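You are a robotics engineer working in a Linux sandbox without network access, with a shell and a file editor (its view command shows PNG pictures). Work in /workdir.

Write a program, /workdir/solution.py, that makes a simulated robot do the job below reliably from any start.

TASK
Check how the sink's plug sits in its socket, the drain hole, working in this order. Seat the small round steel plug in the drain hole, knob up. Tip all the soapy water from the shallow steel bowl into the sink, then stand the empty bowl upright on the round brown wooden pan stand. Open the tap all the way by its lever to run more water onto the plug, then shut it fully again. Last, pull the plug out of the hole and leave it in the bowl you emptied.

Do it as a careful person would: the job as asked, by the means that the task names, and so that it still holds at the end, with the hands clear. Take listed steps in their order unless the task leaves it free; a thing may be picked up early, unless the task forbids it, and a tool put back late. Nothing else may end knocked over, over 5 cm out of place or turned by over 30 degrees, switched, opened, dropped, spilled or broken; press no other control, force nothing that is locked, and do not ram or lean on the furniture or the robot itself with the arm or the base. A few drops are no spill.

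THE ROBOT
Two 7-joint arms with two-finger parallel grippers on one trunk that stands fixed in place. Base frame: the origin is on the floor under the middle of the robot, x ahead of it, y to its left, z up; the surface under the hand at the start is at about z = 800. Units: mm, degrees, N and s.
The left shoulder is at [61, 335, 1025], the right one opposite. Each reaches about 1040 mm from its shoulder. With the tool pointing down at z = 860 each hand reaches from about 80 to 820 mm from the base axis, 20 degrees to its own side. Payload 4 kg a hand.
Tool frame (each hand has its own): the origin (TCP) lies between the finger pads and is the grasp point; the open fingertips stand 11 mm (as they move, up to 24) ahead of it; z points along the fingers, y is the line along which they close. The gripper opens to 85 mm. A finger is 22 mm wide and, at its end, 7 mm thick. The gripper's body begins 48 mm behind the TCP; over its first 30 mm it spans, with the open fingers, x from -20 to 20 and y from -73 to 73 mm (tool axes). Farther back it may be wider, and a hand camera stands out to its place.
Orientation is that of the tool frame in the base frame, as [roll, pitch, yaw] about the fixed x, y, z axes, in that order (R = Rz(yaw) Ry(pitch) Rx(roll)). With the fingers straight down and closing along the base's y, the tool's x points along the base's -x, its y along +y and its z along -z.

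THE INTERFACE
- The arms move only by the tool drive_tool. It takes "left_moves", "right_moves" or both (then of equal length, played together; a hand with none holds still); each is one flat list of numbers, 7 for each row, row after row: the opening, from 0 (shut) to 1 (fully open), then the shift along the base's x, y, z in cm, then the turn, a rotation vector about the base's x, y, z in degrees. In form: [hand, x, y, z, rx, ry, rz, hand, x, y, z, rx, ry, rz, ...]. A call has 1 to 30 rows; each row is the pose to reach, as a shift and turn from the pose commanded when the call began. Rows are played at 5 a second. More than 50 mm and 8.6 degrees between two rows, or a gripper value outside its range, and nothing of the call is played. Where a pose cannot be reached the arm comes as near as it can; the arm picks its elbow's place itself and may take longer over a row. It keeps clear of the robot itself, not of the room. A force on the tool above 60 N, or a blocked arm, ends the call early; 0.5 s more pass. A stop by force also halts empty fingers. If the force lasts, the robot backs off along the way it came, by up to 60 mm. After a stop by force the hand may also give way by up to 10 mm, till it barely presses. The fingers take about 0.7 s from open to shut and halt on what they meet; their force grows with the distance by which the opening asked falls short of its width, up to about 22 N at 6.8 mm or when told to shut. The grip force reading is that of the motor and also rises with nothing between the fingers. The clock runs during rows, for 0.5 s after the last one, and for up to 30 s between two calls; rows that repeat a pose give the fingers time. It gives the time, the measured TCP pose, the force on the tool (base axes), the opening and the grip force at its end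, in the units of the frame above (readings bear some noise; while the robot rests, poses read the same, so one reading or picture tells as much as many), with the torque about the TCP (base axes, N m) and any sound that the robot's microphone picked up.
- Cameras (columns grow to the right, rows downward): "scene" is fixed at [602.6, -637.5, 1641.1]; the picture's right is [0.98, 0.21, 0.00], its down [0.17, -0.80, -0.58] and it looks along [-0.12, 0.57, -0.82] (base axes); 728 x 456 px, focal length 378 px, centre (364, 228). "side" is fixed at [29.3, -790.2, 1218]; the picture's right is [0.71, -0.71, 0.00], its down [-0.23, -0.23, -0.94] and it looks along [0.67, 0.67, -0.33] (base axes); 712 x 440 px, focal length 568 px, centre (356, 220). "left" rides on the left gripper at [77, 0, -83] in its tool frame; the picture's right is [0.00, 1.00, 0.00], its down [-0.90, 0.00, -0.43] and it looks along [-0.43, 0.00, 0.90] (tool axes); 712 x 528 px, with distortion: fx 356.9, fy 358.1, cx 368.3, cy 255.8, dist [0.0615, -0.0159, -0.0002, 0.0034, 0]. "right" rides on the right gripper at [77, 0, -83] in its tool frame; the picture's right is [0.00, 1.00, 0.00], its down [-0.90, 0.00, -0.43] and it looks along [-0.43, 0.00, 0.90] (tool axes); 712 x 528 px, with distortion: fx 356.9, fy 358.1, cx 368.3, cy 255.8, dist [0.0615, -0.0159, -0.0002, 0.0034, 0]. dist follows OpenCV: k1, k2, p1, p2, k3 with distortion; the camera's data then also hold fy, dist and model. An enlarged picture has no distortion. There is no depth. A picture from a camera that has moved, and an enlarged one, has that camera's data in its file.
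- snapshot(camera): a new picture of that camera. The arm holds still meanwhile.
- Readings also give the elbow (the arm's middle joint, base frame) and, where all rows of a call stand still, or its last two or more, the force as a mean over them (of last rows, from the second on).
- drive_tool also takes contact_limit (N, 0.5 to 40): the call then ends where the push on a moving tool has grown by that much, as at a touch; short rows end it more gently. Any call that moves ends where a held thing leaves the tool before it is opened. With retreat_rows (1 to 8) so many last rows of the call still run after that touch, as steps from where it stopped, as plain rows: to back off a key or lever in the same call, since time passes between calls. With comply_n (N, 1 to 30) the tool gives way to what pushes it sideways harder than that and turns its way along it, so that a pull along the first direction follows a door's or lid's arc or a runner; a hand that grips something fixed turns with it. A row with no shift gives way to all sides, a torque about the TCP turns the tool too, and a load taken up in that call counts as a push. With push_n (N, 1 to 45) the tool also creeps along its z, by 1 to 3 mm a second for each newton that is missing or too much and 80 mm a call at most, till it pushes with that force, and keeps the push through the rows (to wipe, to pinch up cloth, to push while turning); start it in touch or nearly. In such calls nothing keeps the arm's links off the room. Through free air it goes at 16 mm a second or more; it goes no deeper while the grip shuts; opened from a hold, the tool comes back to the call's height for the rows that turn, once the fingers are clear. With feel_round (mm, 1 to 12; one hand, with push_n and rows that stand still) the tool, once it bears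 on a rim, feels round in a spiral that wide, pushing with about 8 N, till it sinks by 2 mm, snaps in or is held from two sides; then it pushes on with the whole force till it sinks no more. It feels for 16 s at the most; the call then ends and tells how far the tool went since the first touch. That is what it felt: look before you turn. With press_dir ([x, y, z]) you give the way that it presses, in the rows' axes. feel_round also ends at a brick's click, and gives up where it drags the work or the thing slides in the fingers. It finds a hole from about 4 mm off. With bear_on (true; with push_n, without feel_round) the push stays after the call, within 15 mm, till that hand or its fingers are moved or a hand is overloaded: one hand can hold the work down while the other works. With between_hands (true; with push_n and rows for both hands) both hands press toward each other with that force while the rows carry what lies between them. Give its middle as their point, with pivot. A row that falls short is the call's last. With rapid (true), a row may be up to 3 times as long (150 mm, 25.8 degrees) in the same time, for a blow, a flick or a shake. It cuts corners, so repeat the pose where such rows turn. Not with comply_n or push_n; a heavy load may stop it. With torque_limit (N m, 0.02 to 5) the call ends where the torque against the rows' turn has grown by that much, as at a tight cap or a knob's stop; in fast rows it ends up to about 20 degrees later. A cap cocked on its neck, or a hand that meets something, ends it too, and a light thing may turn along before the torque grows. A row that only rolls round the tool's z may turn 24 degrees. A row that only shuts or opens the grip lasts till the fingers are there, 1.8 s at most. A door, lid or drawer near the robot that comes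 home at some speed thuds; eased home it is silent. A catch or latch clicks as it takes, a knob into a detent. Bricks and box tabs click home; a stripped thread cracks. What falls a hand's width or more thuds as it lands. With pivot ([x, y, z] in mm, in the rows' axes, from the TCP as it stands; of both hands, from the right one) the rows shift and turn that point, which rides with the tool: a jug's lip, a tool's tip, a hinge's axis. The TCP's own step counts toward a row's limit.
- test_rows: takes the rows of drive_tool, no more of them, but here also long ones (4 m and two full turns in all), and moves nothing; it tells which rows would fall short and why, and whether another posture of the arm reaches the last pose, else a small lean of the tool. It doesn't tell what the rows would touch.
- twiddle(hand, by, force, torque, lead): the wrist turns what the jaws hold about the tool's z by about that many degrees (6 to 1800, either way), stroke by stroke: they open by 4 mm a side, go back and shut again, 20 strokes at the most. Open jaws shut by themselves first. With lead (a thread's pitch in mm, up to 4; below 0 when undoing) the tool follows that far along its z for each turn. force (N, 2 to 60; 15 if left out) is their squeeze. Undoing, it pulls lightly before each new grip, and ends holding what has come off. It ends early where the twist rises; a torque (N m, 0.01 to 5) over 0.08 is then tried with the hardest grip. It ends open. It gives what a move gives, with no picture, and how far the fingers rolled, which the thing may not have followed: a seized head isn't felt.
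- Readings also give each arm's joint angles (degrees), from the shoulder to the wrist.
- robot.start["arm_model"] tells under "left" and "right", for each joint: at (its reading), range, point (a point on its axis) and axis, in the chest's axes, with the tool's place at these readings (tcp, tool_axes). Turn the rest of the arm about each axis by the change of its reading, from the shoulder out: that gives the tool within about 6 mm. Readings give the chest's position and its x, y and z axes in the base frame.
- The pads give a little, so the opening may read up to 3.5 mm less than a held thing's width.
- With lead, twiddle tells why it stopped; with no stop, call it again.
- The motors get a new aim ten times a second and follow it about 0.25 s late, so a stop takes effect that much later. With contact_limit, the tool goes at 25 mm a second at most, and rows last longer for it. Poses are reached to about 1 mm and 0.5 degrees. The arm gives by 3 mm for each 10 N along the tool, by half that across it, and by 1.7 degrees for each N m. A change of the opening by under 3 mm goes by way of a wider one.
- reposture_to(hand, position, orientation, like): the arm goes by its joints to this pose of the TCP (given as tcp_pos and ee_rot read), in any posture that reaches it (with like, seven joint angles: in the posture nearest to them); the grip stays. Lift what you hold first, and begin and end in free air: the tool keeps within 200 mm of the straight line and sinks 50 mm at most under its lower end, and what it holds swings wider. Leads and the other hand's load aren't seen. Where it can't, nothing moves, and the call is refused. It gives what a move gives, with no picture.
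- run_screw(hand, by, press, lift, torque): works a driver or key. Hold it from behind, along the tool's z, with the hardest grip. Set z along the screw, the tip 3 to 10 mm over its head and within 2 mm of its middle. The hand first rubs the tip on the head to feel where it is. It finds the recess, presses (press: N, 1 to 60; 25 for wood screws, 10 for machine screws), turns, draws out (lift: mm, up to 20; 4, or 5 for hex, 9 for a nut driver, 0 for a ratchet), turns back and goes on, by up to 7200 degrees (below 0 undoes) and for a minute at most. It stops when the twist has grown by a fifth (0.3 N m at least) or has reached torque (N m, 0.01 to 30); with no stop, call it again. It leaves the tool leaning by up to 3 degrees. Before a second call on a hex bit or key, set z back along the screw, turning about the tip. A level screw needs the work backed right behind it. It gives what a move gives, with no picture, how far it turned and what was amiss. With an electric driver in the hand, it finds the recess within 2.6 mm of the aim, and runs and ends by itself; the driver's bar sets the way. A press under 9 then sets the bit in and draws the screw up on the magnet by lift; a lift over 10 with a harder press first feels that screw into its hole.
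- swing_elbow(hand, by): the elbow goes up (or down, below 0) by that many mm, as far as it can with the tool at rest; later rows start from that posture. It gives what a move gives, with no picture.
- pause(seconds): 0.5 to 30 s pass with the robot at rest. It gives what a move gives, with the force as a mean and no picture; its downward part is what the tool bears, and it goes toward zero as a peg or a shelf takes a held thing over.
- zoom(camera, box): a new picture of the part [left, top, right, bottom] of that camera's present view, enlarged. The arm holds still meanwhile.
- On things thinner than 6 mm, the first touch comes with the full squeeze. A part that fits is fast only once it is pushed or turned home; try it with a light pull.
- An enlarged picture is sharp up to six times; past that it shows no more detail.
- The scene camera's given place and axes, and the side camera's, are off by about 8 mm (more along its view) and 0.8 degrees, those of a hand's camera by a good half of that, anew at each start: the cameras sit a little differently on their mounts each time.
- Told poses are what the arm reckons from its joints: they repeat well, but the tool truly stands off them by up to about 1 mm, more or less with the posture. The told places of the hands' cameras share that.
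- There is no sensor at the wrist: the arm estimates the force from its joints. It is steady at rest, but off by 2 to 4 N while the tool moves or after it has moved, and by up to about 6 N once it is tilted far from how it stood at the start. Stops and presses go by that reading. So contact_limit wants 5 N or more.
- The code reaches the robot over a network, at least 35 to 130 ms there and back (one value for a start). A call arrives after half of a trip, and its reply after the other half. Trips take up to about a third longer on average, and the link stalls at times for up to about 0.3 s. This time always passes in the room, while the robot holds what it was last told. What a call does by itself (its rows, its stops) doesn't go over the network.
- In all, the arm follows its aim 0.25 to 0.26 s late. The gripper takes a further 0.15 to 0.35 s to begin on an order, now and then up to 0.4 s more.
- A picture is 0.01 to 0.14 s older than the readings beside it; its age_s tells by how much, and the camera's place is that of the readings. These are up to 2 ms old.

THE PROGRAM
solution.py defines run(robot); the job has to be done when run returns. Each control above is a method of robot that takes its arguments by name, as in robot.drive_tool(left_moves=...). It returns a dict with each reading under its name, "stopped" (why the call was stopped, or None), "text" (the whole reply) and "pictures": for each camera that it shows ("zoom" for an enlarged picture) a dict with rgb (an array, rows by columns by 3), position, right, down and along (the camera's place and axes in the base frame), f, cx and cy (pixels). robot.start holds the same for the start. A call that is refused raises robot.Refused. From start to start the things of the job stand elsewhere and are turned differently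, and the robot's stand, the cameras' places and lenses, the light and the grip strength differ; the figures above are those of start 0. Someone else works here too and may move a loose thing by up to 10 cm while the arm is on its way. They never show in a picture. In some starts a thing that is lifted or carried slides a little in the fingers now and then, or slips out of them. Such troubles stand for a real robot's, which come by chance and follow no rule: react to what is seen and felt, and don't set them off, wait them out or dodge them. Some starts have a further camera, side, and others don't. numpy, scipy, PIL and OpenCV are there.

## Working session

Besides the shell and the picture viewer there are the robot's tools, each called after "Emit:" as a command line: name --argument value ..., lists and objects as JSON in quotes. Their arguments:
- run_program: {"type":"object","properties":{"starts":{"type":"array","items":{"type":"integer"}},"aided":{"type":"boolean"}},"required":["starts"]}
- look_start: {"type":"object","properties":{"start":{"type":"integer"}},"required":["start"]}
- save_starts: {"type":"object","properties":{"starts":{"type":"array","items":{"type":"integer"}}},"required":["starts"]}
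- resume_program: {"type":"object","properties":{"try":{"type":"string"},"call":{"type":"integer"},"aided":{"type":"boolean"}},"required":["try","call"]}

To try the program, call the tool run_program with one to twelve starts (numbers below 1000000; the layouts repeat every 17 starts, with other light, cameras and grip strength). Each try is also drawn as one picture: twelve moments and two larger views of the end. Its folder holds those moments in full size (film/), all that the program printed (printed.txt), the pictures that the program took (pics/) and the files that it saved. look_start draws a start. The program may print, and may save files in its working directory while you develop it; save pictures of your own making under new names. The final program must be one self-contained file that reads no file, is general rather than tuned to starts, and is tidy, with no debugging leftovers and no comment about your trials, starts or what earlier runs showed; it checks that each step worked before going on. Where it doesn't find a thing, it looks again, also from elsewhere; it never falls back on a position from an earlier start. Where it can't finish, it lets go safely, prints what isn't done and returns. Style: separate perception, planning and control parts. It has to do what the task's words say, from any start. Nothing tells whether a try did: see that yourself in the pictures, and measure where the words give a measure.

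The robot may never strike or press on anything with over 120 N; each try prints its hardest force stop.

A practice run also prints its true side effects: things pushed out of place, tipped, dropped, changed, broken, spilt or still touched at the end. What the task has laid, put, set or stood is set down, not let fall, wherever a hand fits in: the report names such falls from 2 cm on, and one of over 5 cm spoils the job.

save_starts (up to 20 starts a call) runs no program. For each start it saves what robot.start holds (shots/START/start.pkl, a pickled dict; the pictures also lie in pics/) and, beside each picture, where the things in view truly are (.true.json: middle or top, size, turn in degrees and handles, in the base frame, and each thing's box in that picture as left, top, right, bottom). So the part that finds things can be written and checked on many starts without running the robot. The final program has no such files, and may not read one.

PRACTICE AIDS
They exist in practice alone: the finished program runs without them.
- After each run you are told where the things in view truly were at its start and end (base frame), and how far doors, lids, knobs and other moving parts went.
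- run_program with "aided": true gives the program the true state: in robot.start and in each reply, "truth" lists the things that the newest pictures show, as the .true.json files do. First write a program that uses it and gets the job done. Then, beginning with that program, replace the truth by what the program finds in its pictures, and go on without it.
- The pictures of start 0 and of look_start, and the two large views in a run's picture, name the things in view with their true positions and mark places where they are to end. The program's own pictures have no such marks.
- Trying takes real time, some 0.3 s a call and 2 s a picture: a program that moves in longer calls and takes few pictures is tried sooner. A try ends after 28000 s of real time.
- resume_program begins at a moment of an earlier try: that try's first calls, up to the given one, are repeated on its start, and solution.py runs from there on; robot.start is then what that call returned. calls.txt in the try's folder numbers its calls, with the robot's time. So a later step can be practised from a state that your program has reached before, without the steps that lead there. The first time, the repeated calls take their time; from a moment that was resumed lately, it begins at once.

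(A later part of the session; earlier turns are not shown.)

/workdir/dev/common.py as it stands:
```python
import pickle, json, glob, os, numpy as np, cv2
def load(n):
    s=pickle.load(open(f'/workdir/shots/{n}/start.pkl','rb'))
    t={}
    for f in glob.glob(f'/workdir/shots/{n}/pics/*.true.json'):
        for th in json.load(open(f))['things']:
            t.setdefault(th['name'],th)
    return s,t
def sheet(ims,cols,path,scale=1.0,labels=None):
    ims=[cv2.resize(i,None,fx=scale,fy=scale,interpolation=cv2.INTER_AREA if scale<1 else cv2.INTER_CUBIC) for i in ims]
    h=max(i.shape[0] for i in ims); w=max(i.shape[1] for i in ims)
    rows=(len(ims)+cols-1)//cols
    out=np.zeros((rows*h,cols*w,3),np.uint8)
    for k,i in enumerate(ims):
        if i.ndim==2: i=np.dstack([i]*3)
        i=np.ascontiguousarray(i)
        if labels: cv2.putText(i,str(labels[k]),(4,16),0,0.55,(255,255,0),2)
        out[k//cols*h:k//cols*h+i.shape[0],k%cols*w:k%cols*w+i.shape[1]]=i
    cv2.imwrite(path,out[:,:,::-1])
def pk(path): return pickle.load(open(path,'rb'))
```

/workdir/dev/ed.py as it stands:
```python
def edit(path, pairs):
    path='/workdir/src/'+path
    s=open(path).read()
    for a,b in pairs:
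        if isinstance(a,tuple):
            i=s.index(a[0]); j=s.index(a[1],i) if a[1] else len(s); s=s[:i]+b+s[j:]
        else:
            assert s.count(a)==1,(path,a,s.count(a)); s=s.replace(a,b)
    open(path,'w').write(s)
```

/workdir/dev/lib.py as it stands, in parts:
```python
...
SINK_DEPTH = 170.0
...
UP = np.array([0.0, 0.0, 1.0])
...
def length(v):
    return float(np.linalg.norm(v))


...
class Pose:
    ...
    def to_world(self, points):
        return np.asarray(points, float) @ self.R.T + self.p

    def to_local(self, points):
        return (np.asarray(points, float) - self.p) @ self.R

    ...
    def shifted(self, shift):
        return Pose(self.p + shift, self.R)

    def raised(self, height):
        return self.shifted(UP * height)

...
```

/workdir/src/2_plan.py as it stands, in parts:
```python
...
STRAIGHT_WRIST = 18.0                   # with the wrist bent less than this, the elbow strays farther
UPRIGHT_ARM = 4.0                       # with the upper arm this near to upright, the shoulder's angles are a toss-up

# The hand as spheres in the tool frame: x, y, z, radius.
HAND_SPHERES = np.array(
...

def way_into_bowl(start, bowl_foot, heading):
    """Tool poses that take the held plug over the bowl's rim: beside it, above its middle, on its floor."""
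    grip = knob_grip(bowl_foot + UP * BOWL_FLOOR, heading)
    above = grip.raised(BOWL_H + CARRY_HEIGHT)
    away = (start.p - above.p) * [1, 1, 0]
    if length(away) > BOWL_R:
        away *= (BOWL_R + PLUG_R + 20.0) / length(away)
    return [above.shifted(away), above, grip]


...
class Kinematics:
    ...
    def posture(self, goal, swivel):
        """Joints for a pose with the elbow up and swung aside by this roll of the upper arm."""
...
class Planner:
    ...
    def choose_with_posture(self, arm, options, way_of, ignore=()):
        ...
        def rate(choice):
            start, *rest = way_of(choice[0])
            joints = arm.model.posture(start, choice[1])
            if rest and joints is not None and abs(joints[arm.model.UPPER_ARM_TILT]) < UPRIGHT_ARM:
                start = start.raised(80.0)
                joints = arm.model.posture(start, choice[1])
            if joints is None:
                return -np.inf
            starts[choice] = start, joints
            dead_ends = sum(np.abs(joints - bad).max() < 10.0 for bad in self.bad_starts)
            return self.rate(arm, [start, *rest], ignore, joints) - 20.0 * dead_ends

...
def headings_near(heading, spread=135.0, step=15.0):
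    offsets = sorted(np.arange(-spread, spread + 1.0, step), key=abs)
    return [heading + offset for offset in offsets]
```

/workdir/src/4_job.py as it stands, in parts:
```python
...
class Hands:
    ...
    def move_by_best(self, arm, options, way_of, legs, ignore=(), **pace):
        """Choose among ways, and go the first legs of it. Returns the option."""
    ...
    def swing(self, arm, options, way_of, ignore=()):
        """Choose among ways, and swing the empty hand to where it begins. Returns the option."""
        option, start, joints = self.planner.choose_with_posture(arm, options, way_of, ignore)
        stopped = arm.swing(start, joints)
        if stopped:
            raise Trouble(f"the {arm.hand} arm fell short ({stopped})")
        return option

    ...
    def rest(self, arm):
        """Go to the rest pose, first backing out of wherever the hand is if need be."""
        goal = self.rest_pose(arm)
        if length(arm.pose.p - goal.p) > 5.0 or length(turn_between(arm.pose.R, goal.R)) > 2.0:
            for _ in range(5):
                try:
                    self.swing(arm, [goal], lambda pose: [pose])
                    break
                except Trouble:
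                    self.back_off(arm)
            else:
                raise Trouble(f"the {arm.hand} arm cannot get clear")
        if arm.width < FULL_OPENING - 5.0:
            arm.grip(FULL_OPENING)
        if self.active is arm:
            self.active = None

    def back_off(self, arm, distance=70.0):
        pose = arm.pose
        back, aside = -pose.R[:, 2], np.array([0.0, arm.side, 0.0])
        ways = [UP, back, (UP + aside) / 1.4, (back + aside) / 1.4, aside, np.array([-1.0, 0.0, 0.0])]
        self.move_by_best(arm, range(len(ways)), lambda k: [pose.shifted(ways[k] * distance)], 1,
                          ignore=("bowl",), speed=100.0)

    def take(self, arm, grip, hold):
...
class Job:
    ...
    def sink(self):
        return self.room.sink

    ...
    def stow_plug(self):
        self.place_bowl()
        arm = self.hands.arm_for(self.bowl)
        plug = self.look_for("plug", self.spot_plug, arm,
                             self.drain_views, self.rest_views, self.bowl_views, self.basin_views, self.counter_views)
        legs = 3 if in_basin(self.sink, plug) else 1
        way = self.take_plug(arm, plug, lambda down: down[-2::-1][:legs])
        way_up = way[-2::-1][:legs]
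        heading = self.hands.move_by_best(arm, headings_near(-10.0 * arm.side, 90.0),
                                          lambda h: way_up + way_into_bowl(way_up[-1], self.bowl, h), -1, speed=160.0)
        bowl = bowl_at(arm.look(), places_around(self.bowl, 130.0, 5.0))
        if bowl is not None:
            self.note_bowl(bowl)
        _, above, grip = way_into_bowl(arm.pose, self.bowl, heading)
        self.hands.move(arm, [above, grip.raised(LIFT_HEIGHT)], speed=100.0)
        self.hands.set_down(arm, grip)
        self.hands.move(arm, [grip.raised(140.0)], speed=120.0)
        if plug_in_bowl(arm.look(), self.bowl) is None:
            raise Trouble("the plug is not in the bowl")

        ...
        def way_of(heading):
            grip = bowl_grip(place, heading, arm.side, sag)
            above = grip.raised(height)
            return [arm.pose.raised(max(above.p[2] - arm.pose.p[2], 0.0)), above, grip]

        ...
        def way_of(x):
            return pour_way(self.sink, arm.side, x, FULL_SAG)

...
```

```bash
cd /workdir; cat src/1_see.py
```

```text
# ======================================================================================
# Perception
# ======================================================================================

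def small_pose(numbers):
    """Pose of three shifts and a rotation vector."""
    return Pose(np.array(numbers[:3], float), turn(*numbers[3:6]))


def sink_pose(numbers):
    """The sink's frame from the drain's place and a yaw."""
    return Pose(np.array(numbers[:3], float), turn(z=numbers[3]))


NO_SHIFT = small_pose(np.zeros(6))
CLOSE_VIEW = 520.0                      # from farther off, steel is not told from steel


class View:
    """A picture with its camera. A hand's picture also knows where the fingers hide the room."""

    def __init__(self, picture, mount=NO_SHIFT, tool=None, width=None):
        rgb = np.asarray(picture["rgb"], np.float32)
        self.told = Pose(np.array(picture["position"], float),
                         np.array([picture[axis] for axis in ("right", "down", "along")], float).T)
        self.camera = self.told @ mount
        self.focal = np.array([picture["f"], picture.get("fy") or picture["f"]], float)
        self.centre = np.array([picture["cx"], picture["cy"]], float)
        self.distortion = np.array(picture.get("dist", np.zeros(5)), float)
        self.size = np.array(rgb.shape[1::-1])
        floor = 0.1 * float(np.mean(rgb)) + 3.0
        self.bright = np.log(cv2.GaussianBlur(rgb.mean(axis=2), (0, 0), 0.8) + floor)
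        smooth = np.log(cv2.GaussianBlur(rgb, (0, 0), 2.0) + floor)
        self.warm = 3.0 * (smooth[..., 0] - 0.5 * (smooth[..., 1] + smooth[..., 2]))
        gx, gy = (cv2.Sobel(self.bright, cv2.CV_32F, *order) / 8.0 for order in ((1, 0), (0, 1)))
        self.lines = np.dstack([gx * gx - gy * gy, 2.0 * gx * gy]) / (gx * gx + gy * gy + 0.02 ** 2)[..., None]
        self.tool, self.clear = tool, np.ones(rgb.shape[:2], np.uint8)
        if tool is not None:
            self._hide_fingers(width)

    def hide(self, corners):
        """Leave out what lies behind the hull of these points."""
        cv2.fillConvexPoly(self.clear, cv2.convexHull(self.pixels(corners).astype(np.int32)), 0)

    def _hide_fingers(self, width):
        inner, tip = width / 2.0 - 2.0, 26.0 - 13.0 * (width / 85.0) ** 2
        pad = [(x, y, z) for x in (-13, 13) for y in (inner, inner + 12) for z in (tip, tip - 40)]
        link = [(x, y, tip - 36) for x in (-14, 14) for y in (inner, inner + 18)]
        link += [(x, y, -60) for x in (-21, 19) for y in (min(inner, 12), inner / 3.5 + 64)]
        for side in (-1, 1):
            for corners in (pad, link):
                self.hide(self.tool.to_world(np.array(corners) * [1, side, 1]))

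    def mounted(self, error):
        """This view, with the error in its camera's mounting taken out."""
        view = copy.copy(self)
        view.camera = self.told @ error
        return view

    def unmasked(self):
        view = copy.copy(self)
        view.clear = np.ones_like(self.clear)
        return view

    def pixels(self, points):
        local = self.camera.to_local(points)
        depth = np.maximum(local[..., 2], 1.0)
        x, y = np.clip(local[..., 0] / depth, -1.6, 1.6), np.clip(local[..., 1] / depth, -1.6, 1.6)
        k1, k2, p1, p2, k3 = self.distortion
        r2 = np.minimum(x * x + y * y, 2.0)
        radial = 1.0 + r2 * (k1 + r2 * (k2 + r2 * k3))
        bent = np.stack([x * radial + 2 * p1 * x * y + p2 * (r2 + 2 * x * x),
                         y * radial + 2 * p2 * x * y + p1 * (r2 + 2 * y * y)], axis=-1)
        return np.where(local[..., 2:] > 1.0, bent * self.focal + self.centre, -1.0)

    @staticmethod
    def sample(layer, pixels):
        table = pixels.astype(np.float32).reshape(-1, pixels.shape[-2], 2)
        return cv2.remap(layer, table, None, cv2.INTER_LINEAR).reshape(pixels.shape[:-1])

    def shows(self, pixels):
        inside = np.all((pixels >= 2.0) & (pixels <= self.size - 3.0), axis=-1)
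        return inside & (self.sample(self.clear, pixels) > 0)

    def values(self, layer, points):
        """A layer's values at those of the points that are in view."""
        pixels = self.pixels(points)
        return self.sample(layer, pixels)[self.shows(pixels)]


@dataclass(frozen=True)
class Outline:
    """Points on a thing's edge, each with the edge's direction and that towards its brighter side.

    The layer says what makes the edge: a step in "bright" or "warm", or "lines" of either sign.
    """
    points: np.ndarray
    along: np.ndarray
    inward: np.ndarray
    layer: str = "bright"

    def at(self, pose):
        return Outline(pose.to_world(self.points), self.along @ pose.R.T, self.inward @ pose.R.T, self.layer)


def circle(radius, z, count, bright_inside=True, layer="bright"):
    angles = np.linspace(0.0, 2.0 * np.pi, count, endpoint=False)
    outward = np.c_[np.cos(angles), np.sin(angles), np.zeros(count)]
    return Outline(radius * outward + UP * z, np.cross(UP, outward), -outward if bright_inside else outward, layer)


def straight_edges(edges, layer="bright"):
    """An outline of edges given as start, end, direction towards the bright side, number of points."""
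    rows = [[point, np.subtract(end, start) / length(np.subtract(end, start)), inward]
            for start, end, inward, count in edges for point in np.linspace(start, end, count)]
    return Outline(*np.array(rows, float).transpose(1, 0, 2), layer)


def rim_outline():
    (x, y), z, corner = SINK_RIM, SINK_DEPTH + 1.0, 22.0
    return straight_edges([([-x, corner - y, z], [-x, y - corner, z], [1, 0, 0], 40),
                           ([corner - x, y, z], [x - corner, y, z], [0, -1, 0], 40),
                           ([corner - x, -y, z], [x - corner, -y, z], [0, 1, 0], 40)])


def fingers_outline():
    """The tips of the fully open fingers, in the tool frame."""
    y = FULL_OPENING / 2.0
    return straight_edges([edge for s in (-1, 1) for edge in (
        ([7.0, s * y, 10.5], [-8.0, s * y, 10.5], [0, 0, 1], 10),
        ([10.0, s * (y + 2), 8.5], [10.0, s * (y + 5), 8.5], [0, 0, 1], 6),
        ([-11.0, s * y, 6.0], [-11.0, s * y, -17.0], [-1, 0, 0], 10))])


FINGERS_OUTLINE = fingers_outline()
RIM_OUTLINE = rim_outline()
DRAIN_OUTLINE = circle(DRAIN_RING_R, 0.0, 36, bright_inside=False)
FLANGE_OUTLINE = circle(DRAIN_FLANGE_R, 0.0, 60, bright_inside=False)
BOWL_OUTLINE = circle(BOWL_R + 0.5, BOWL_H, 90, layer="lines")

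# A shape is the outlines by which a thing is known.
PLUG_TOP_SHAPE = (circle(KNOB_R + 1.0, KNOB_Z, 24, layer="lines"), circle(PLUG_TOP_R, PLUG_H, 36, layer="lines"))
PLUG_SHAPE = (PLUG_TOP_SHAPE[0], circle(PLUG_R, PLUG_H / 2.0, 48, layer="lines"))
PLUG_ON_DARK_SHAPE = (*PLUG_SHAPE, circle(PLUG_R, PLUG_H / 2.0, 48))
BOWL_SHAPE = (BOWL_OUTLINE, circle(BOWL_R + 0.5, BOWL_H, 45))
STAND_SHAPE = (circle(STAND_R, STAND_H / 2.0, 72, layer="warm"),)
STREAM_SHAPE = (straight_edges([([0.0, 0.0, 50.0], [0.0, 0.0, 330.0], [1, 0, 0], 60)], layer="lines"),)


def edge_votes(view, outline, shifts, blur):
    """For each shift of an outline: how many of its points lie on an edge, and how many are in view.

    The edge may be off by about the blur (mm).
    """
    if outline.layer == "lines":
        distance = np.min(np.linalg.norm(shifts + outline.points.mean(axis=0) - view.camera.p, axis=1))
        field = cv2.GaussianBlur(view.lines * view.clear[..., None], (0, 0), max(0.45 * blur * view.focal[0] / distance, 0.6))
        field /= np.linalg.norm(field, axis=2, keepdims=True) + 0.06
    votes, seen = [], []
    for part in np.array_split(shifts, len(shifts) // 4000 + 1):
        points = outline.points + part[:, None]
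        inside, outside = (view.pixels(points + sign * blur * outline.inward) for sign in (1, -1))
        visible = view.shows(inside) & view.shows(outside)
        if outline.layer == "lines":
            middle, (dx, dy) = (inside + outside) / 2.0, np.moveaxis(inside - outside, -1, 0)
            vote = (view.sample(field[..., 0], middle) * (dx * dx - dy * dy)
                    + view.sample(field[..., 1], middle) * 2.0 * dx * dy) / (dx * dx + dy * dy + 1e-9)
            vote = vote * np.abs(vote)
        else:
            layer = getattr(view, outline.layer)
            step = view.sample(layer, inside) - view.sample(layer, outside)
            vote = step / (np.abs(step) + 0.15)
        votes.append(np.sum(visible * vote, axis=1))
        seen.append(visible.sum(axis=1))
    return np.concatenate(votes), np.concatenate(seen)


def trace_edges(view, outline, reach):
    """Look for the edge within reach (mm) of each point. Gives the points in view, and of
    these the edge's pixel, the direction across the edge and whether there is one."""
    middle = view.pixels(outline.points)
    along = view.pixels(outline.points + outline.along) - middle
    inward = view.pixels(outline.points + outline.inward) - middle
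    across = along[:, ::-1] * [1, -1] / (np.linalg.norm(along, axis=1, keepdims=True) + 1e-9)
    scale = np.sum(across * inward, axis=1)
    across *= np.sign(scale)[:, None]
    span = np.maximum(np.abs(scale) * reach, 2.5)
    steps = np.linspace(-1.0, 1.0, 41) * span[:, None]
    line = middle[:, None] + steps[..., None] * across[:, None]
    slope = view.sample(view.bright, line + across[:, None]) - view.sample(view.bright, line - across[:, None])
    if outline.layer == "lines":
        slope = np.abs(slope)
    visible = view.shows(line).all(axis=1)
    best = np.argmax(slope, axis=1)
    rows = np.arange(len(best))
    found = (best > 0) & (best < 40) & (slope[rows, best] > 0.03)
    return visible, line[rows, best], across, found


def fit_outlines(scene_of, guess, spread, reaches, start=None):
    """Fit numbers so that outlines lie on the pictures' edges.

    scene_of turns the numbers into (view, outline) pairs; spread is how far each number may
    be from its guess. Gives the numbers, and for each pair the points on an edge and in view.
    """
    guess, spread = np.array(guess, float), np.array(spread, float)
    numbers = guess if start is None else start
    for reach in reaches:
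        traces = [trace_edges(view, outline, reach) for view, outline in scene_of(numbers)]

        def gaps(trial):
            return [np.sum((view.pixels(outline.points) - edge) * across, axis=1)[visible & found]
                    for (view, outline), (visible, edge, across, found) in zip(scene_of(trial), traces)]

        def misfit(trial):
            gap, softness = np.concatenate(gaps(trial)), max(0.25 * reach, 0.7)
            return np.r_[np.sign(gap) * softness * np.sqrt(np.log1p((gap / softness) ** 2)),
                         2.0 * (trial - guess) / spread]

        numbers = least_squares(misfit, numbers, x_scale=spread, max_nfev=15).x
    return numbers, [(int(np.sum(np.abs(gap) < 2.0)), int(trace[0].sum())) for gap, trace in zip(gaps(numbers), traces)]


def grid(xs, ys, z):
    return np.array([[x, y, z] for x in xs for y in ys], float)


def search(views, shape, shifts, blur, least_seen):
    """How well a shape fits at each shift, 0 to 1, over all the views.

    Points that are hidden count against it once less than the share least_seen is in view.
    """
    votes, seen = np.sum([edge_votes(view, outline, shifts, blur) for view in views for outline in shape], axis=0)
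    return votes / np.maximum(seen, least_seen * sum(len(outline.points) for outline in shape))


def rough_sink(views):
    """The drain's place to about a centimetre, or None."""
    xs, ys = np.arange(400.0, 900.0, 4.0), np.arange(-240.0, 240.0, 4.0)
    shifts = grid(xs, ys, COUNTER_Z - SINK_DEPTH)
    rim = search(views, [RIM_OUTLINE], shifts, 10.0, 0.5 * len(views))
    drain = np.mean([cv2.dilate(search([view], [DRAIN_OUTLINE], shifts, 4.5, 1.0).reshape(len(xs), -1),
                                np.ones((5, 5))).ravel() for view in views], axis=0)
    best = np.argmax(rim + drain)
    return shifts[best] if rim[best] > 0.5 and drain[best] > 0.3 else None


def survey_sink(views, finger_views, rough):
    """The sink's frame and the mounting error of each hand's camera; None if the pictures disagree.

    views are (hand, view) pairs; finger_views are such pairs with the open fingers before the basin.
    """
    def mounts_of(numbers):
        return {hand: small_pose(numbers[4 + 6 * k:]) for k, hand in enumerate(HANDS)}

    def scene_of(numbers, fingers=()):
        sink, mounts = sink_pose(numbers), mounts_of(numbers)
        outlines = RIM_OUTLINE.at(sink), DRAIN_OUTLINE.at(sink)
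        return ([(view.mounted(mounts[hand]), outline) for hand, view in views for outline in outlines]
                + [(view.mounted(mounts[hand]), FINGERS_OUTLINE.at(view.tool)) for hand, view in fingers])

    guess = np.r_[rough, np.zeros(13)]
    spread = [20.0, 20.0, 4.0, 2.0] + [4.0, 4.0, 8.0, 0.5, 0.5, 0.5] * 2
    fingers = [(hand, view.unmasked()) for hand, view in finger_views]
    numbers, _ = fit_outlines(scene_of, guess, spread, (16.0, 9.0, 5.0))
    numbers, support = fit_outlines(lambda trial: scene_of(trial, fingers), guess, spread, (5.0, 3.0, 2.0), numbers)
    on_edge, seen = np.sum(support, axis=0)
    return (sink_pose(numbers), mounts_of(numbers)) if on_edge > 0.65 * seen else None


def in_basin(sink, places, margin=0.0):
    return np.all(np.abs(sink.to_local(places)[..., :2] - [BASIN_MIDDLE_X, 0.0]) < np.array(BASIN_HALF) - margin, axis=-1)


def counter_places(sink, step):
    """Places on the counter around the basin."""
    places = sink.to_world(grid(np.arange(COUNTER_FRONT_X, BACK_WALL_X, step),
                                np.arange(-640.0, SIDE_WALL_Y, step), SINK_DEPTH))
    return places[~in_basin(sink, places)]


def basin_places(sink, step, radius):
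    """Places on the basin's floor for a thing of this radius."""
    places = places_around(sink.p, 240.0, step)
    return places[in_basin(sink, places, radius + 4.0)]


def places_around(middle, reach, step):
    offsets = np.arange(-reach, reach + 0.1, step)
    return middle + grid(offsets, offsets, 0.0)


def find_round(view, shape, places, step, least_fit, least_seen=0.5):
    """The foot of a round thing that stands level at one of these places, or None."""
    fits = search([view], shape, places, step, least_seen)
    best, best_fit = None, least_fit
    for _ in range(4):
        rough = places[np.argmax(fits)]
        fits = np.where(np.linalg.norm(places - rough, axis=1) < 4.0 * step, -1.0, fits)
        near = places_around(rough, 1.5 * step, 0.15 * step)
        fine = search([view], shape, near, 0.45 * step, least_seen)
        if fine.max() > best_fit:
            weight = np.maximum(fine - fine.max() + 0.04, 0.0)
            best, best_fit = weight @ near / weight.sum(), fine.max()
    return best


def plug_on_counter(view, sink, bowl):
    places = counter_places(sink, 4.0)
    if bowl is not None:
        places = places[np.linalg.norm((places - bowl)[:, :2], axis=1) > BOWL_R]
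    return find_round(view, PLUG_ON_DARK_SHAPE, places, 4.0, 0.56)


def bare_ring(view, sink):
    """The points of the drain's black ring that show, and their share; None if the drain is hidden."""
    ring = circle(DRAIN_RING_R - 5.0, 0.0, 36).at(sink).points
    ring = ring[view.shows(view.pixels(ring))]
    floor = view.values(view.bright, circle(DRAIN_FLANGE_R + 10.0, 0.0, 36).at(sink).points)
    if len(ring) < 24 or len(floor) < 12:
        return None
    dark = np.median(floor) - view.values(view.bright, ring) > 0.68
    return ring[dark], float(dark.mean())


def drain_state(view, sink):
    """The drain is open if a good part of its black ring shows; else it is covered, or hidden from this view."""
    bare = bare_ring(view, sink)
    return "hidden" if bare is None else "open" if bare[1] > 0.3 else "covered"


def plug_in_basin(view, sink):
    """The plug's foot on the basin's floor, or None. It cannot lie where the drain's ring shows."""
    places, bare = basin_places(sink, 3.0, PLUG_R), bare_ring(view, sink)
    if bare is None:
        places = places[np.linalg.norm(places - sink.p, axis=1) > 30.0]
    else:
        places = places[np.sum(np.linalg.norm(places[:, None] - bare[0], axis=2) < PLUG_R - 4.0, axis=1) < 4]
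    return find_round(view, PLUG_SHAPE, places, 3.0, 0.5)


def plug_in_bowl(view, bowl):
    return find_round(view, PLUG_SHAPE, places_around(bowl + UP * BOWL_FLOOR, 39.0, 3.0), 3.0, 0.48)


def plug_on_drain(view, sink):
    """The plug's foot if it lies on or by the drain, dry or under water; else None."""
    if drain_state(view, sink) != "covered":
        return None
    return find_round(view, PLUG_TOP_SHAPE, places_around(sink.p, 30.0, 2.0), 2.0, 0.42)


def is_close(view, place):
    return length(view.camera.p - place) < CLOSE_VIEW


def plug_anywhere(view, sink, bowl):
    """The plug's foot on the counter or, as far as this view is close enough, on steel; else None."""
    plug = None
    if is_close(view, sink.p):
        plug = plug_on_drain(view, sink)
        plug = plug_in_basin(view, sink) if plug is None else plug
    if plug is None and bowl is not None and length(view.camera.p - bowl) < CLOSE_VIEW - 150.0:
        plug = plug_in_bowl(view, bowl)
    return plug_on_counter(view, sink, bowl) if plug is None else plug


def drain_middle(view, sink):
    """The middle of the drain's flange as this view has it."""
    flat, [(on_edge, seen)] = fit_outlines(
        lambda xy: [(view, FLANGE_OUTLINE.at(small_pose([*xy, sink.p[2], 0.0, 0.0, 0.0])))],
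        sink.p[:2], [3.0, 3.0], (4.0, 2.5, 1.5))
    return np.r_[flat, sink.p[2]] if on_edge > max(0.6 * seen, 20) else sink.p


def bowl_places(sink, stand):
    """Where the bowl may stand: on the counter, on the stand or in the basin."""
    places = counter_places(sink, 5.0)
    if stand is not None:
        places[np.linalg.norm((places - stand)[:, :2], axis=1) < STAND_R, 2] += STAND_H
    return np.vstack([places, basin_places(sink, 5.0, BOWL_FOOT_R)])


def bowl_at(view, places):
    return find_round(view, BOWL_SHAPE, places, 5.0, 0.58)


def stand_at(view, places, least_seen=0.5):
    """The stand's foot: a disc that is somewhat warmer in colour, all over, than the counter around it."""
    stand = find_round(view, STAND_SHAPE, places, 5.0, 0.48, least_seen)
    if stand is None:
        return None
    top = view.values(view.warm, np.vstack([circle(r, STAND_H, 40).points for r in (30.0, 48.0, 62.0)]) + stand)
    around = view.values(view.warm, circle(STAND_R + 14.0, 0.0, 60).points + stand)
    if min(len(top), len(around)) < 10:
        return None
    warmth = top - np.median(around)
    return stand if np.mean((warmth > 0.12) & (warmth < 1.1)) > 0.75 else None


def stand_beside_bowl(view, sink, bowl):
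    """The stand's foot if part of it shows beside the bowl; None if the bowl covers it."""
    view.hide(np.vstack([circle(BOWL_R + 4.0, BOWL_H, 24).points, circle(BOWL_FOOT_R + 4.0, 0.0, 24).points]) + bowl)
    places = counter_places(sink, 5.0)
    return stand_at(view, places[np.linalg.norm((places - bowl)[:, :2], axis=1) < 160.0], least_seen=0.25)


def bottle_on_counter(view, sink):
    """The foot of the red bottle, the one tall thing by the sink, or None.

    Seen from above, it covers the counter from its foot outwards.
    """
    places = counter_places(sink, 5.0)
    pixels = view.pixels(places[:, None])
    red = places[(view.shows(pixels) & (view.sample(view.warm, pixels) > 2.8))[:, 0]]
    if len(red) < 40:
        return None
    away = (red - view.camera.p) * [1, 1, 0]
    ranges = np.linalg.norm(away, axis=1)
    front = ranges < np.sort(ranges)[10] + 20.0
    return red[front].mean(axis=0) + 20.0 * away[front].mean(axis=0) / ranges[front].mean()


def stream_fit(view, sink):
    """How clearly a stream of water runs down from the spout, 0 to 1."""
    return float(search([view], STREAM_SHAPE, places_around(sink.to_world(SPOUT_OUTLET * [1, 1, 0]), 9.0, 1.5), 2.5, 0.4).max())
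```

```bash
cd /workdir/dev; cat cover.py; cat fake.py; cat hook.py; cat mk.sh; ps aux | grep -c "cover.py"; nproc
```

```text
"""cover.py KIND N: one step from random places, on the stand-in robot."""
from fake import *
from multiprocessing import Pool
kind=sys.argv[1]
def one(k):
    rng=np.random.default_rng(k); n=k%17; r=Fake(n,rng); patch(r); lib.print=lambda *a:None
    R={'plug':34,'bowl':82,'stand':72,'bottle':40}
    def free(name,p): return all(flat_distance(p,v)>R[name]+R[j]+5 for j,v in r.at.items() if j!=name)
    name='bowl' if kind in('bowl','fetch') else 'stand' if kind=='stand' else 'plug'; home=r.at['bowl'].copy()
    while True:
        if kind in('counter','bowl','stand'):
            a=rng.uniform(0,6.3); p=r.at[name]+rng.uniform(50,100)*np.array([np.cos(a),np.sin(a),0]); l=p-r.drain
            if -335+R[name]<l[0]<273-R[name] and 250+R[name]<abs(l[1])<487-R[name] and free(name,p): break
        elif kind in('basinL','basinR','fetch'):
            m=R[name]+6; p=r.drain+[rng.uniform(-219+m,151-m),rng.uniform(-229+m,229-m),0]
            if kind=='fetch' and p[1]>0: continue
            if kind=='basinL' and p[1]<-120 or kind=='basinR' and p[1]>120: continue
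            break
        elif kind in('nearL','nearR'):
            a=rng.uniform(0,6.3); p=r.drain+rng.uniform(50,100)*np.array([np.cos(a),np.sin(a),0]); break
        elif kind=='right':
            t=rng.uniform(0,1); p=(r.drain+[-70,-260,170])*(1-t)+t*r.at['stand']+np.r_[rng.normal(size=2)*40,0]; p[2]=800
            if not in_basin(r.sink,p,-15) and flat_distance(p,r.at['stand'])>108: break
        elif kind=='inbowl':
            a=rng.uniform(0,6.3); p=r.at['stand']+np.r_[rng.uniform(0,36)*np.array([np.cos(a),np.sin(a)]),17]; break
    job=Job(r); job.survey()
    step=job.seat_plug
    if kind in('basinR','nearR','right','inbowl'):
        job.stand=r.at['stand'].copy(); r.at['bowl']=bowl_place(r.sink,job.stand); job.bowl_is_empty=job.bowl_is_set=job.tap_was_open=True; step=job.stow_plug
    if kind in('bowl','stand','fetch'):
        r.at['plug']=r.drain.copy(); step=job.place_bowl
        if kind=='fetch': job.bowl_home=home
    r.at[name]=p.copy(); ev=[]
    for _ in range(3):
        try: step(); break
        except Trouble as t:
            ev.append(str(t)[-22:])
            try: job.hands.clear_away()
            except Trouble as t: ev.append('CLEAR '+str(t)[-22:])
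    else: ev.append('FAILED')
    ev+=r.events
    if ev: print(kind,k,'drain',r.drain[0],p-r.drain,ev,flush=True)
    return 'FAILED' not in ev
with Pool(2) as P: res=P.map(one,eval(sys.argv[2]),1)
print('==',kind,sum(res),'of',len(res),flush=True)
"""Kinematic stand-in for the robot: checks planning and job logic with perception replaced by the truth."""
import sys,time; sys.path.insert(0,'/workdir/dev')
import lib
from lib import *
from common import load
np.set_printoptions(precision=0,suppress=True,linewidth=200)
CAM=Pose(np.array([77.,0,-83]),np.array([[0,1,0],[-.9026,0,-.4305],[-.4305,0,.9026]]).T)
class Fake:
    class Refused(Exception): pass
    def __init__(s,n,rng,slip=0.0,move=0.0,**place):
        s.start,t=load(n); s.rng=rng; s.slip=slip; s.move=move; s.drain=np.array(t['kitchen sink plug hole']['top'],float); s.sink=Pose(s.drain,np.eye(3))
        f=lambda k:np.array(t[k]['centre'][:2]+[800.]) if k in t else None
        s.at={'plug':f('plug'),'bowl':f('steel bowl of soapy water'),'stand':f('wooden pan stand'),'bottle':f('washing-up liquid')}
        if s.at['stand'] is None: s.at['stand']=np.array([s.drain[0]+150,-380,800.])
        if s.at['bottle'] is None: s.at['bottle']=np.array([s.drain[0]+130,400,800.])
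        for k,v in place.items(): s.at[k]=s.drain+np.array(v,float)
        s.K={h:Kinematics(s.start,h) for h in HANDS}; s.q={h:np.array(s.start[h+'_joint angles']) for h in HANDS}; s.w={h:85. for h in HANDS}
        s.held=None; s.lever=0.; s.maxlever=0; s.water=4.; s.clock=0.; s.events=[]; s.calls=0; s.worst=''; s.stat={h:np.full(3,999.) for h in HANDS}; s.carried={'plug':0,'bowl':0}
    def pose(s,h): return s.K[h].forward(s.q[h])[0]
    def reply(s,stopped=None):
        s.calls+=1; o={'stopped':stopped,'text':'','clock':s.clock}
        for h in HANDS:
            P=s.pose(h); o|={h+'_tcp_pos':P.p,h+'_ee_rot':Rotation.from_matrix(P.R).as_euler('xyz',degrees=True),h+'_joint angles':s.q[h].copy(),h+'_grip_width':s.w[h],
              h+'_wrist_force':[0,0,-(s.water if s.held and s.held[:2]==(h,'bowl') else 0)]}
        return o
    def support(s,name,p):
        if name=='plug' and flat_distance(p,s.at['bowl'])<45: return s.at['bowl'][2]+4
        if in_basin(s.sink,p): return 630.
        return 813. if flat_distance(p,s.at['stand'])<72 else 800.
    def drop(s,scatter=0):
        h,name,rel=s.held; s.held=None
        if name=='lever': return
        p=s.at[name]; fall=p[2]-s.support(name,p); p=p+np.r_[s.rng.normal(size=2)*scatter*fall,0]*1.0
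        d=flat_distance(p,s.at['bowl'])
        if name=='plug' and 34<d<108: p=p+(p-s.at['bowl'])*[1,1,0]*((34 if d<80 else 108)/d-1)
        if in_basin(s.sink,p):
            r=40 if name=='plug' else 92; l=p-s.drain; l[0]=np.clip(l[0],-219+r,151-r); l[1]=np.clip(l[1],-229+r,229-r); p=l+s.drain
        p[2]=s.support(name,p); s.at[name]=p
        if scatter: s.events.append(f'slip {name} {fall:.0f} -> {p-s.drain}')
    def grip(s,h,w):
        P=s.pose(h)
        if s.held and s.held[0]==h:
            if w>25: s.drop(); s.w[h]=w
            return
        if w<1 and s.w[h]>25:
            if length(P.to_world(KNOB_IN_TOOL)-s.at['plug']-UP*KNOB_Z)<8: s.held=(h,'plug',P.inverse()@Pose(s.at['plug'],np.eye(3))); s.w[h]=20.5; return
            if abs(flat_distance(P.p,s.at['bowl'])-78)<10 and 10<P.p[2]-s.at['bowl'][2]<55: s.held=(h,'bowl',P.inverse()@Pose(s.at['bowl'],np.eye(3))); s.w[h]=5.5; return
            if length(P.p-lever_grip(s.sink,30,s.lever).p)<12: s.held=(h,'lever',(P.R,s.lever)); s.w[h]=11.5; return
        s.w[h]=w
    def drive_tool(s,contact_limit=None,**kw):
        (k,rows),=kw.items(); h=k.split('_')[0]; P0=s.pose(h); last=P0
        for row in np.reshape(rows,(-1,7)):
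            goal=Pose(P0.p+10*row[1:4],turn(*row[4:])@P0.R)
            if length(goal.p-last.p)>50 or length(turn_between(last.R,goal.R))>8.6: raise s.Refused('long row')
            last=goal; s.grip(h,row[0]*85); s.clock+=.2
            q=s.K[h].solve(s.q[h],goal,8)
            if q is None: s.events.append('unreachable row '+str([f.function for f in __import__('inspect').stack(0)[4:8]])+str(s.q[h])); return s.reply()
            s.q[h]=q; P=s.pose(h)
            e=s.K[h].forward(q)[1][3]; st=s.stat[h]; st[0]=min(st[0],abs(q[5])); st[1]=min(st[1],487-72-e[1]); st[2]=min(st[2],s.K[h].joint_room(q))
            if st[2]==s.K[h].joint_room(q)<8: s.worst=(h,[f.function for f in __import__('inspect').stack(0)[3:7]],q,P.p)
            if s.held and s.held[0]==h:
                name,rel=s.held[1:]
                if name=='lever':
                    a=rel[1]-turn_between(rel[0],P.R)[1]; s.lever=np.clip(a,0,40); s.maxlever=max(s.maxlever,s.lever)
                    if contact_limit and (a>44 or a<-2.4): return s.reply('touch')
                    continue
                B=P@rel; s.at[name]=B.p; s.carried[name]+=.2
                if name=='bowl' and B.R[2,2]<0.1: s.water=0.
                if contact_limit and B.p[2]<s.support(name,B.p)+(0 if name=='plug' else 4): return s.reply('touch')
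                if B.R[2,2]>.9 and not contact_limit and s.rng.random()<s.slip*.2 and B.p[2]>s.support(name,B.p)+8: s.drop(.25); s.w[h]=0.; return s.reply('left the tool')
        s.clock+=.5; return s.reply()
    def reposture_to(s,hand,position,orientation,like):
        q=s.K[hand].solve(np.array(like),Pose(np.array(position),Rotation.from_euler('xyz',orientation,degrees=True).as_matrix()),10)
        if q is None: raise s.Refused('unreachable')
        if abs(q[1])<2.5:
            d=s.rng.uniform(-35,35); q=s.K[hand].solve(q+[d,0,d,0,0,0,0],s.K[hand].forward(q)[0],10)
        s.q[hand]=q; s.clock+=2
        if s.rng.random()<s.move:
            name=s.rng.choice(['plug','bowl','stand']); p=s.at[name]
            for _ in range(30):
                a=s.rng.uniform(0,6.3); n=p+s.rng.uniform(40,100)*np.array([np.cos(a),np.sin(a),0]); l=n-s.drain; R={'plug':34,'bowl':82,'stand':72,'bottle':40}
                if p[2]==800 and not (name=='stand' and flat_distance(p,s.at['bowl'])<50) and -335+R[name]<l[0]<273-R[name] and 240+R[name]*.8<abs(l[1])<487-R[name] and all(flat_distance(n,v)>R[name]+R[k] for k,v in s.at.items() if k!=name):
                    s.at[name]=n; s.events.append(f'moved {name} {l}'); s.move=0; break
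        return s.reply()
    def pause(s,seconds): s.clock+=seconds; return s.reply()
    def snapshot(s,camera):
        C=s.pose(camera)@CAM; p=dict(s.start['pictures'][camera]); p.update(position=C.p,right=C.R[:,0],down=C.R[:,1],along=C.R[:,2]); return {'pictures':{camera:p},'stopped':None}
def patch(r):
    def vis(v,name,rad,z,share=.55): return not(r.held and r.held[1]==name) and v.shows(v.pixels(circle(rad,z,24).points+r.at[name])).mean()>share
    N=lambda name:r.at[name]+np.r_[r.rng.normal(size=2)*.5,0]
    inb=lambda:in_basin(r.sink,r.at['plug']); inbowl=lambda:flat_distance(r.at['plug'],r.at['bowl'])<45
    lib.rough_sink=lambda views:r.drain.copy(); lib.survey_sink=lambda *a:(r.sink,{h:NO_SHIFT for h in HANDS})
    lib.plug_on_counter=lambda v,s,b:N('plug') if vis(v,'plug',33,5) and not inb() and not inbowl() else None
    lib.plug_in_basin=lambda v,s:N('plug') if vis(v,'plug',33,5) and inb() and length(v.camera.p-r.at['plug'])<520 else None
    lib.plug_on_drain=lambda v,s:N('plug') if vis(v,'plug',27,5) and flat_distance(r.at['plug'],r.drain)<25 else None
    lib.plug_in_bowl=lambda v,b:N('plug') if vis(v,'plug',33,5) and inbowl() else None
    lib.drain_state=lambda v,s:'open' if flat_distance(r.at['plug'],r.drain)>25 else 'covered'
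    lib.drain_middle=lambda v,s:r.drain
    lib.bowl_at=lambda v,places:N('bowl') if vis(v,'bowl',82,59,.45) and np.min(np.linalg.norm(places-r.at['bowl'],axis=1))<16 else None
    lib.stand_at=lambda v,s:N('stand') if vis(v,'stand',72,6) and flat_distance(r.at['stand'],r.at['bowl'])>100 else None
    lib.stand_beside_bowl=lambda v,s,b:N('stand') if 30<flat_distance(r.at['stand'],r.at['bowl'])<160 else None
    lib.bottle_on_counter=lambda v,s:N('bottle') if vis(v,'bottle',30,0,.3) else None
    lib.stream_fit=lambda v,s:.5*(r.lever>3)
def go(n,seed=0,verbose=False,**kw):
    r=Fake(n,np.random.default_rng(seed),**kw); patch(r); lib.print=lambda *a:None if 'slipped' in a[0] or (r.events and r.events[-1][-20:]==a[0][-20:]) else r.events.append(a[0].replace('Trouble in the step ','')[:9]+'..'+a[0][-45:] if a[0][0]!='T' or 'step' in a[0] else a[0]); t=time.process_time(); lib.run(r)
    ok=flat_distance(r.at['bowl'],r.at['stand'])<25 and flat_distance(r.at['plug'],r.at['bowl'])<45 and r.water==0 and r.maxlever==40 and r.lever==0 and not r.held
    print(n,seed,'OK ' if ok else 'BAD',f"t{r.clock:.0f} cpu{time.process_time()-t:.0f} carry {r.carried['plug']:.0f}/{r.carried['bowl']:.0f} q6/wall/lim {r.stat['left']} {r.stat['right'][[0,2]]}",' | '.join(e for e in r.events if e!='The job is done.') +(str(r.worst) if verbose>1 else '') if verbose or not ok else [sum('slip ' in e for e in r.events)]+[e for e in r.events if '..' in e],flush=True); return ok
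if __name__=='__main__':
    from multiprocessing import Pool
    import functools
    def one(a): return go(a[0],a[1],**kw)
    kw=eval(sys.argv[2]) if len(sys.argv)>2 else {}
    cases=[c if isinstance(c,tuple) else (c,0) for c in eval(sys.argv[1])]
    with Pool(2) as p: res=p.map(one,cases,1)
    print(sum(res),'of',len(res))


# ---- practice hook ----
import pickle, builtins, inspect, time, traceback
_OUT=open('out.txt','w'); _LOG=[]; _T={}; _S={'link':None}
np.set_printoptions(precision=1,suppress=True,linewidth=200)
def _p(*a): builtins.print(f"[{_S['link'].readings['clock'] if _S['link'] else 0:.0f}]",*a,file=_OUT,flush=True)
def print(*a): _p('!!',*a); builtins.print(*a)
_call=Link.call
def _who():
    return next((f.function for f in inspect.stack(0)[2:] if isinstance(f.frame.f_locals.get('self'),Job)),'')
def call(self,tool,**kw):
    _S['link']=self; o=_call(self,tool,**kw)
    for th in o.get('truth',[]): _T[th['name']]=th
    if tool=='snapshot': _LOG.append((_who(),o['pictures'],{k:v for k,v in self.readings.items() if k not in('pictures','arm_model','truth')},dict(_T)))
    elif o.get('stopped'):
        h='left' if 'left_moves' in kw or kw.get('hand')=='left' else 'right'
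        _p('stop' if 'contact_limit' in kw else '!! STOP',_who(),o['stopped'][:130] if 'contact_limit' not in kw else '',o[h+'_tcp_pos'],o[h+'_wrist_force'],o[h+'_grip_width'])
    if 'leant' in o.get('text','') or 'short' in o.get('text',''): _p('!! TEXT',_who(),[l for l in o['text'].split('\n') if 'leant' in l or 'short' in l])
    return o
Link.call=call
def _wrap(name,key=None):
    f=globals()[name]
    def g(*a,**k):
        r=f(*a,**k); t=_T.get(key); e=''
        if t and isinstance(r,np.ndarray):
            c=np.array(t['centre'][:2]+[t['foot_top_z'][0]]) if 'foot_top_z' in t and 'top' not in t else np.array(t['top']); e=f'err {r-c}'+(f' TILT {t["tilt"]}' if t.get('tilt',0)>3 else '')
        if name=='survey_sink' and r: e=[r[0].p,round(bearing(r[0].R[:,0]),2)]+[np.r_[m.p,turn_between(np.eye(3),m.R)] for m in r[1].values()]; _S['cal']=r; _p(name,*e); return r
        if r is not None or name not in('bottle_on_counter',): _p(name,r,e)
        return r
    globals()[name]=g
for n,k in (('survey_sink',None),('plug_on_counter','plug'),('plug_in_basin','plug'),('plug_in_bowl','plug'),('plug_on_drain','plug'),('drain_middle','kitchen sink plug hole'),('bowl_at','steel bowl of soapy water'),('stand_at','wooden pan stand'),('stand_beside_bowl','wooden pan stand'),('bottle_on_counter','washing-up liquid'),('stream_fit',None),('drain_state',None)): _wrap(n,k)
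def _m(cls,name):
    f=getattr(cls,name)
    def g(self,*a,**k):
        t=time.process_time(); r=f(self,*a,**k); (cls is Planner and name!='choose' and isinstance(r[0],Pose)) or _p(name,_who(),str((r[0],r[2]) if name=='choose_with_posture' else r).replace('np.float64','').replace('array',''),f'cpu {time.process_time()-t:.1f}' if cls is Planner else ''); return r
    setattr(cls,name,g)
_m(Planner,'choose'); _m(Planner,'choose_with_posture'); _m(Arm,'weigh'); _m(Job,'turn_lever')
_run=run
def run(robot):
    for th in robot.start.get('truth',[]): _T[th['name']]=th
    _LOG.append(('start',robot.start['pictures'],{k:v for k,v in robot.start.items() if k!='pictures'},dict(_T)))
    try: _run(robot)
    except Exception: _p('!! CRASH',traceback.format_exc()); raise
    finally:
        pickle.dump([(t,{c:{k:v for k,v in p.items() if k!='rgb'}|{'png':cv2.imencode('.png',p['rgb'])[1]} for c,p in P.items()},o,T) for t,P,o,T in _LOG],open('log.pkl','wb'))
        if 'cal' in _S: pickle.dump((np.r_[_S['cal'][0].p,bearing(_S['cal'][0].R[:,0])],{h:np.r_[m.p,turn_between(np.eye(3),m.R)] for h,m in _S['cal'][1].items()}),open('cal.pkl','wb'))
_swing=Arm.swing
def _sw(self,pose,joints):
    r=_swing(self,pose,joints)
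    if np.abs(self.joints-joints).max()>3: _p('DEV swing',_who(),joints,self.joints)
    return r
Arm.swing=_sw
_glide=Arm.glide
def _gl(self,waypoints,*a):
    q0=self.joints; Q=self.model.follow(q0,subdivide(self.pose,waypoints,15.,3.5)); r=_glide(self,waypoints,*a)
    if Q is not None and not r and np.abs(self.joints-Q[-1]).max()>4: _p('DEV glide',_who(),q0,Q[-1],self.joints)
    return r
Arm.glide=_gl
cd /workdir; cat src/0_head.py src/1_see.py src/2_plan.py src/3_control.py src/4_job.py > dev/lib.py
if [ "$1" = dev ]; then cat dev/lib.py dev/hook.py > solution.py; fi
if [ "$1" = final ]; then cp dev/lib.py solution.py; fi
4
2
```

```bash
cd /workdir/dev; cp -r ../src src_022; python - <<'E'
from ed import edit
edit('2_plan.py',[
("""            start, *rest = way_of(choice[0])
            joints = arm.model.posture(start, choice[1])
            if rest and joints is not None and abs(joints[arm.model.UPPER_ARM_TILT]) < UPRIGHT_ARM:
                start = start.raised(80.0)
                joints = arm.model.posture(start, choice[1])
            if joints is None:
                return -np.inf
""","""            first, *rest = way_of(choice[0])
            for lift in START_LIFTS if rest else START_LIFTS[:1]:
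                start = first.raised(lift)
                joints = arm.model.posture(start, choice[1])
                if joints is None:
                    return -np.inf
                if abs(joints[arm.model.UPPER_ARM_TILT]) >= UPRIGHT_ARM:
                    break
"""),
("""UPRIGHT_ARM = 4.0                       # with the upper arm this near to upright, the shoulder's angles are a toss-up
""","""UPRIGHT_ARM = 4.0                       # with the upper arm this near to upright, the shoulder's angles are a toss-up
START_LIFTS = (0.0, 80.0, -60.0, 160.0)     # a way then begins higher or lower
"""),
("""def way_into_bowl(start, bowl_foot, heading):""",
"""def past_the_spout(sink, side, start):
    \"\"\"Tool poses that lead round the front of the spout to this side of the basin.\"\"\"
    _, y, z = sink.to_local(start.p)
    return [Pose(sink.to_world([-120.0, across, max(z, SINK_DEPTH + 60.0)]), start.R) for across in (y, side * 150.0)]


def way_into_bowl(start, bowl_foot, heading):"""),
])
edit('4_job.py',[
("""        way_up = way[-2::-1][:legs]
        heading = self.hands.move_by_best(arm, headings_near(-10.0 * arm.side, 90.0),
                                          lambda h: way_up + way_into_bowl(way_up[-1], self.bowl, h), -1, speed=160.0)
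""","""        way_up = way[-2::-1][:legs]
        if legs > 1 and arm.side * self.sink.to_local(plug)[1] < -15.0:
            way_up += past_the_spout(self.sink, arm.side, way_up[-1])
        heading = self.hands.move_by_best(arm, headings_near(-10.0 * arm.side, 90.0),
                                          lambda h: way_up + way_into_bowl(way_up[-1], self.bowl, h), -1, speed=160.0)
"""),
("""            for _ in range(5):
                try:
                    self.swing(arm, [goal], lambda pose: [pose])
                    break
                except Trouble:
                    self.back_off(arm)
""","""            for attempt in range(6):
                try:
                    self.swing(arm, [goal], lambda pose: [pose])
                    break
                except Trouble:
                    self.back_off(arm, attempt)
"""),
("""    def back_off(self, arm, distance=70.0):
        pose = arm.pose
        back, aside = -pose.R[:, 2], np.array([0.0, arm.side, 0.0])
        ways = [UP, back, (UP + aside) / 1.4, (back + aside) / 1.4, aside, np.array([-1.0, 0.0, 0.0])]
        self.move_by_best(arm, range(len(ways)), lambda k: [pose.shifted(ways[k] * distance)], 1,
                          ignore=("bowl",), speed=100.0)
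""","""    def back_off(self, arm, attempt=0):
        \"\"\"Draw the hand a little into free room; each further attempt prefers another direction.\"\"\"
        pose = arm.pose
        back, front, aside = -pose.R[:, 2], np.array([-1.0, 0.0, 0.0]), np.array([0.0, arm.side, 0.0])
        ways = [70.0 * way / length(way) for way in (UP, back, front, back + aside, aside, UP + aside)]
        self.move_by_best(arm, np.roll(range(len(ways)), -attempt), lambda k: [pose.shifted(ways[k])], 1,
                          ignore=("bowl",), speed=100.0)
"""),
])
E
sh mk.sh; pkill -f cover.py; export OMP_NUM_THREADS=1; time python cover.py nearR '[11,29]'; time python cover.py basinR '[5,21]'
```

```text
== nearR 2 of 2
== basinR 2 of 2
real	0m6.041s
user	0m11.244s
sys	0m0.128s

real	0m5.620s
user	0m10.301s
sys	0m0.111s
```

```bash
cd /workdir/dev; export OMP_NUM_THREADS=1; time python cover.py nearR 'range(40)'; time python cover.py basinR 'range(40)'; time python cover.py fetch 'range(20)'
```

```text
== nearR 40 of 40
== basinR 40 of 40
fetch 0 drain 623.0 [ -7. -65.   0.] [' has no safe way there', ' has no safe way there', ' has no safe way there', 'FAILED']
fetch 1 drain 573.0 [-71. -22.   0.] [' has no safe way there', ' has no safe way there', ' has no safe way there', 'FAILED']
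fetch 2 drain 623.0 [-80. -57.   0.] [' has no safe way there', ' has no safe way there', ' has no safe way there', 'FAILED']
fetch 4 drain 723.0 [  58. -118.    0.] [' has no safe way there', ' has no safe way there', ' has no safe way there', 'FAILED']
fetch 5 drain 573.0 [-31. -60.   0.] [' has no safe way there', ' has no safe way there', ' has no safe way there', 'FAILED']
fetch 6 drain 673.0 [-27. -44.   0.] [' has no safe way there', ' has no safe way there', ' has no safe way there', 'FAILED']
fetch 7 drain 623.0 [ 19. -77.   0.] [' has no safe way there', ' has no safe way there', ' has no safe way there', 'FAILED']
fetch 8 drain 673.0 [ 38. -31.   0.] [' has no safe way there', ' has no safe way there', ' has no safe way there', 'FAILED']
fetch 9 drain 623.0 [ 38. -60.   0.] [' has no safe way there', ' has no safe way there', ' has no safe way there', 'FAILED']
fetch 10 drain 623.0 [ 54. -82.   0.] [' has no safe way there', ' has no safe way there', ' has no safe way there', 'FAILED']
fetch 11 drain 573.0 [-106.   -0.    0.] [' has no safe way there', ' has no safe way there', ' has no safe way there', 'FAILED']
fetch 13 drain 623.0 [ 26. -67.   0.] [' has no safe way there', ' has no safe way there', ' has no safe way there', 'FAILED']
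fetch 14 drain 723.0 [ 30. -39.   0.] [' has no safe way there', ' has no safe way there', ' has no safe way there', 'FAILED']
fetch 16 drain 623.0 [-21. -20.   0.] [' has no safe way there', ' has no safe way there', ' has no safe way there', 'FAILED']
fetch 17 drain 623.0 [ 33. -96.   0.] [' has no safe way there', ' has no safe way there', ' has no safe way there', 'FAILED']
== fetch 5 of 20
real	1m37.732s
user	3m12.489s
sys	0m0.767s

real	1m49.468s
user	3m34.843s
sys	0m0.683s

real	1m26.023s
user	2m46.271s
sys	0m0.457s
```

```bash
cd /workdir; ls runs | tr '\n' ' '; echo; grep -l "bowl slipped" runs/*/printed.txt; echo; grep -c "plug slipped" runs/02[0-2]*/printed.txt | tr '\n' ' '
```

```text
002_start10 003_start10 004_start10 005_start10 006_start10 007_start1 007_start4 008_start1 008_start2 008_start3 008_start5 008_start6 008_start7 008_start8 008_start9 009_start2 010_start2 011_start6 012_start1 012_start2 013_start2 014_start2 015_start2 016_start1 016_start11 016_start12 016_start4 016_start5 016_start9 017_start1 017_start4 017_start5 018_start12 018_start5 019_start12 019_start3 019_start6 020_start17 020_start20 020_start23 020_start24 020_start25 020_start27 020_start30 020_start31 020_start32 020_start33 021_start32 021_start33 021_start34 021_start35 021_start36 021_start37 021_start38 021_start39 021_start43 021_start45 021_start46 021_start47 022_start32 022_start33 022_start43 022_start45 022_start46 022_start48 022_start49 022_start50 022_start52 022_start56 
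runs/016_start9/printed.txt

runs/020_start17/printed.txt:0 runs/020_start20/printed.txt:0 runs/020_start23/printed.txt:0 runs/020_start24/printed.txt:0 runs/020_start25/printed.txt:0 runs/020_start27/printed.txt:0 runs/020_start30/printed.txt:0 runs/020_start31/printed.txt:0 runs/020_start32/printed.txt:0 runs/020_start33/printed.txt:0 runs/021_start32/printed.txt:2 runs/021_start33/printed.txt:0 runs/021_start34/printed.txt:0 runs/021_start35/printed.txt:0 runs/021_start36/printed.txt:0 runs/021_start37/printed.txt:0 runs/021_start38/printed.txt:1 runs/021_start39/printed.txt:0 runs/021_start43/printed.txt:0 runs/021_start45/printed.txt:0 runs/021_start46/printed.txt:0 runs/021_start47/printed.txt:1 runs/022_start32/printed.txt:3 runs/022_start33/printed.txt:0 runs/022_start43/printed.txt:0 runs/022_start45/printed.txt:0 runs/022_start46/printed.txt:0 runs/022_start48/printed.txt:0 runs/022_start49/printed.txt:0 runs/022_start50/printed.txt:0 runs/022_start52/printed.txt:1 runs/022_start56/printed.txt:0 
```

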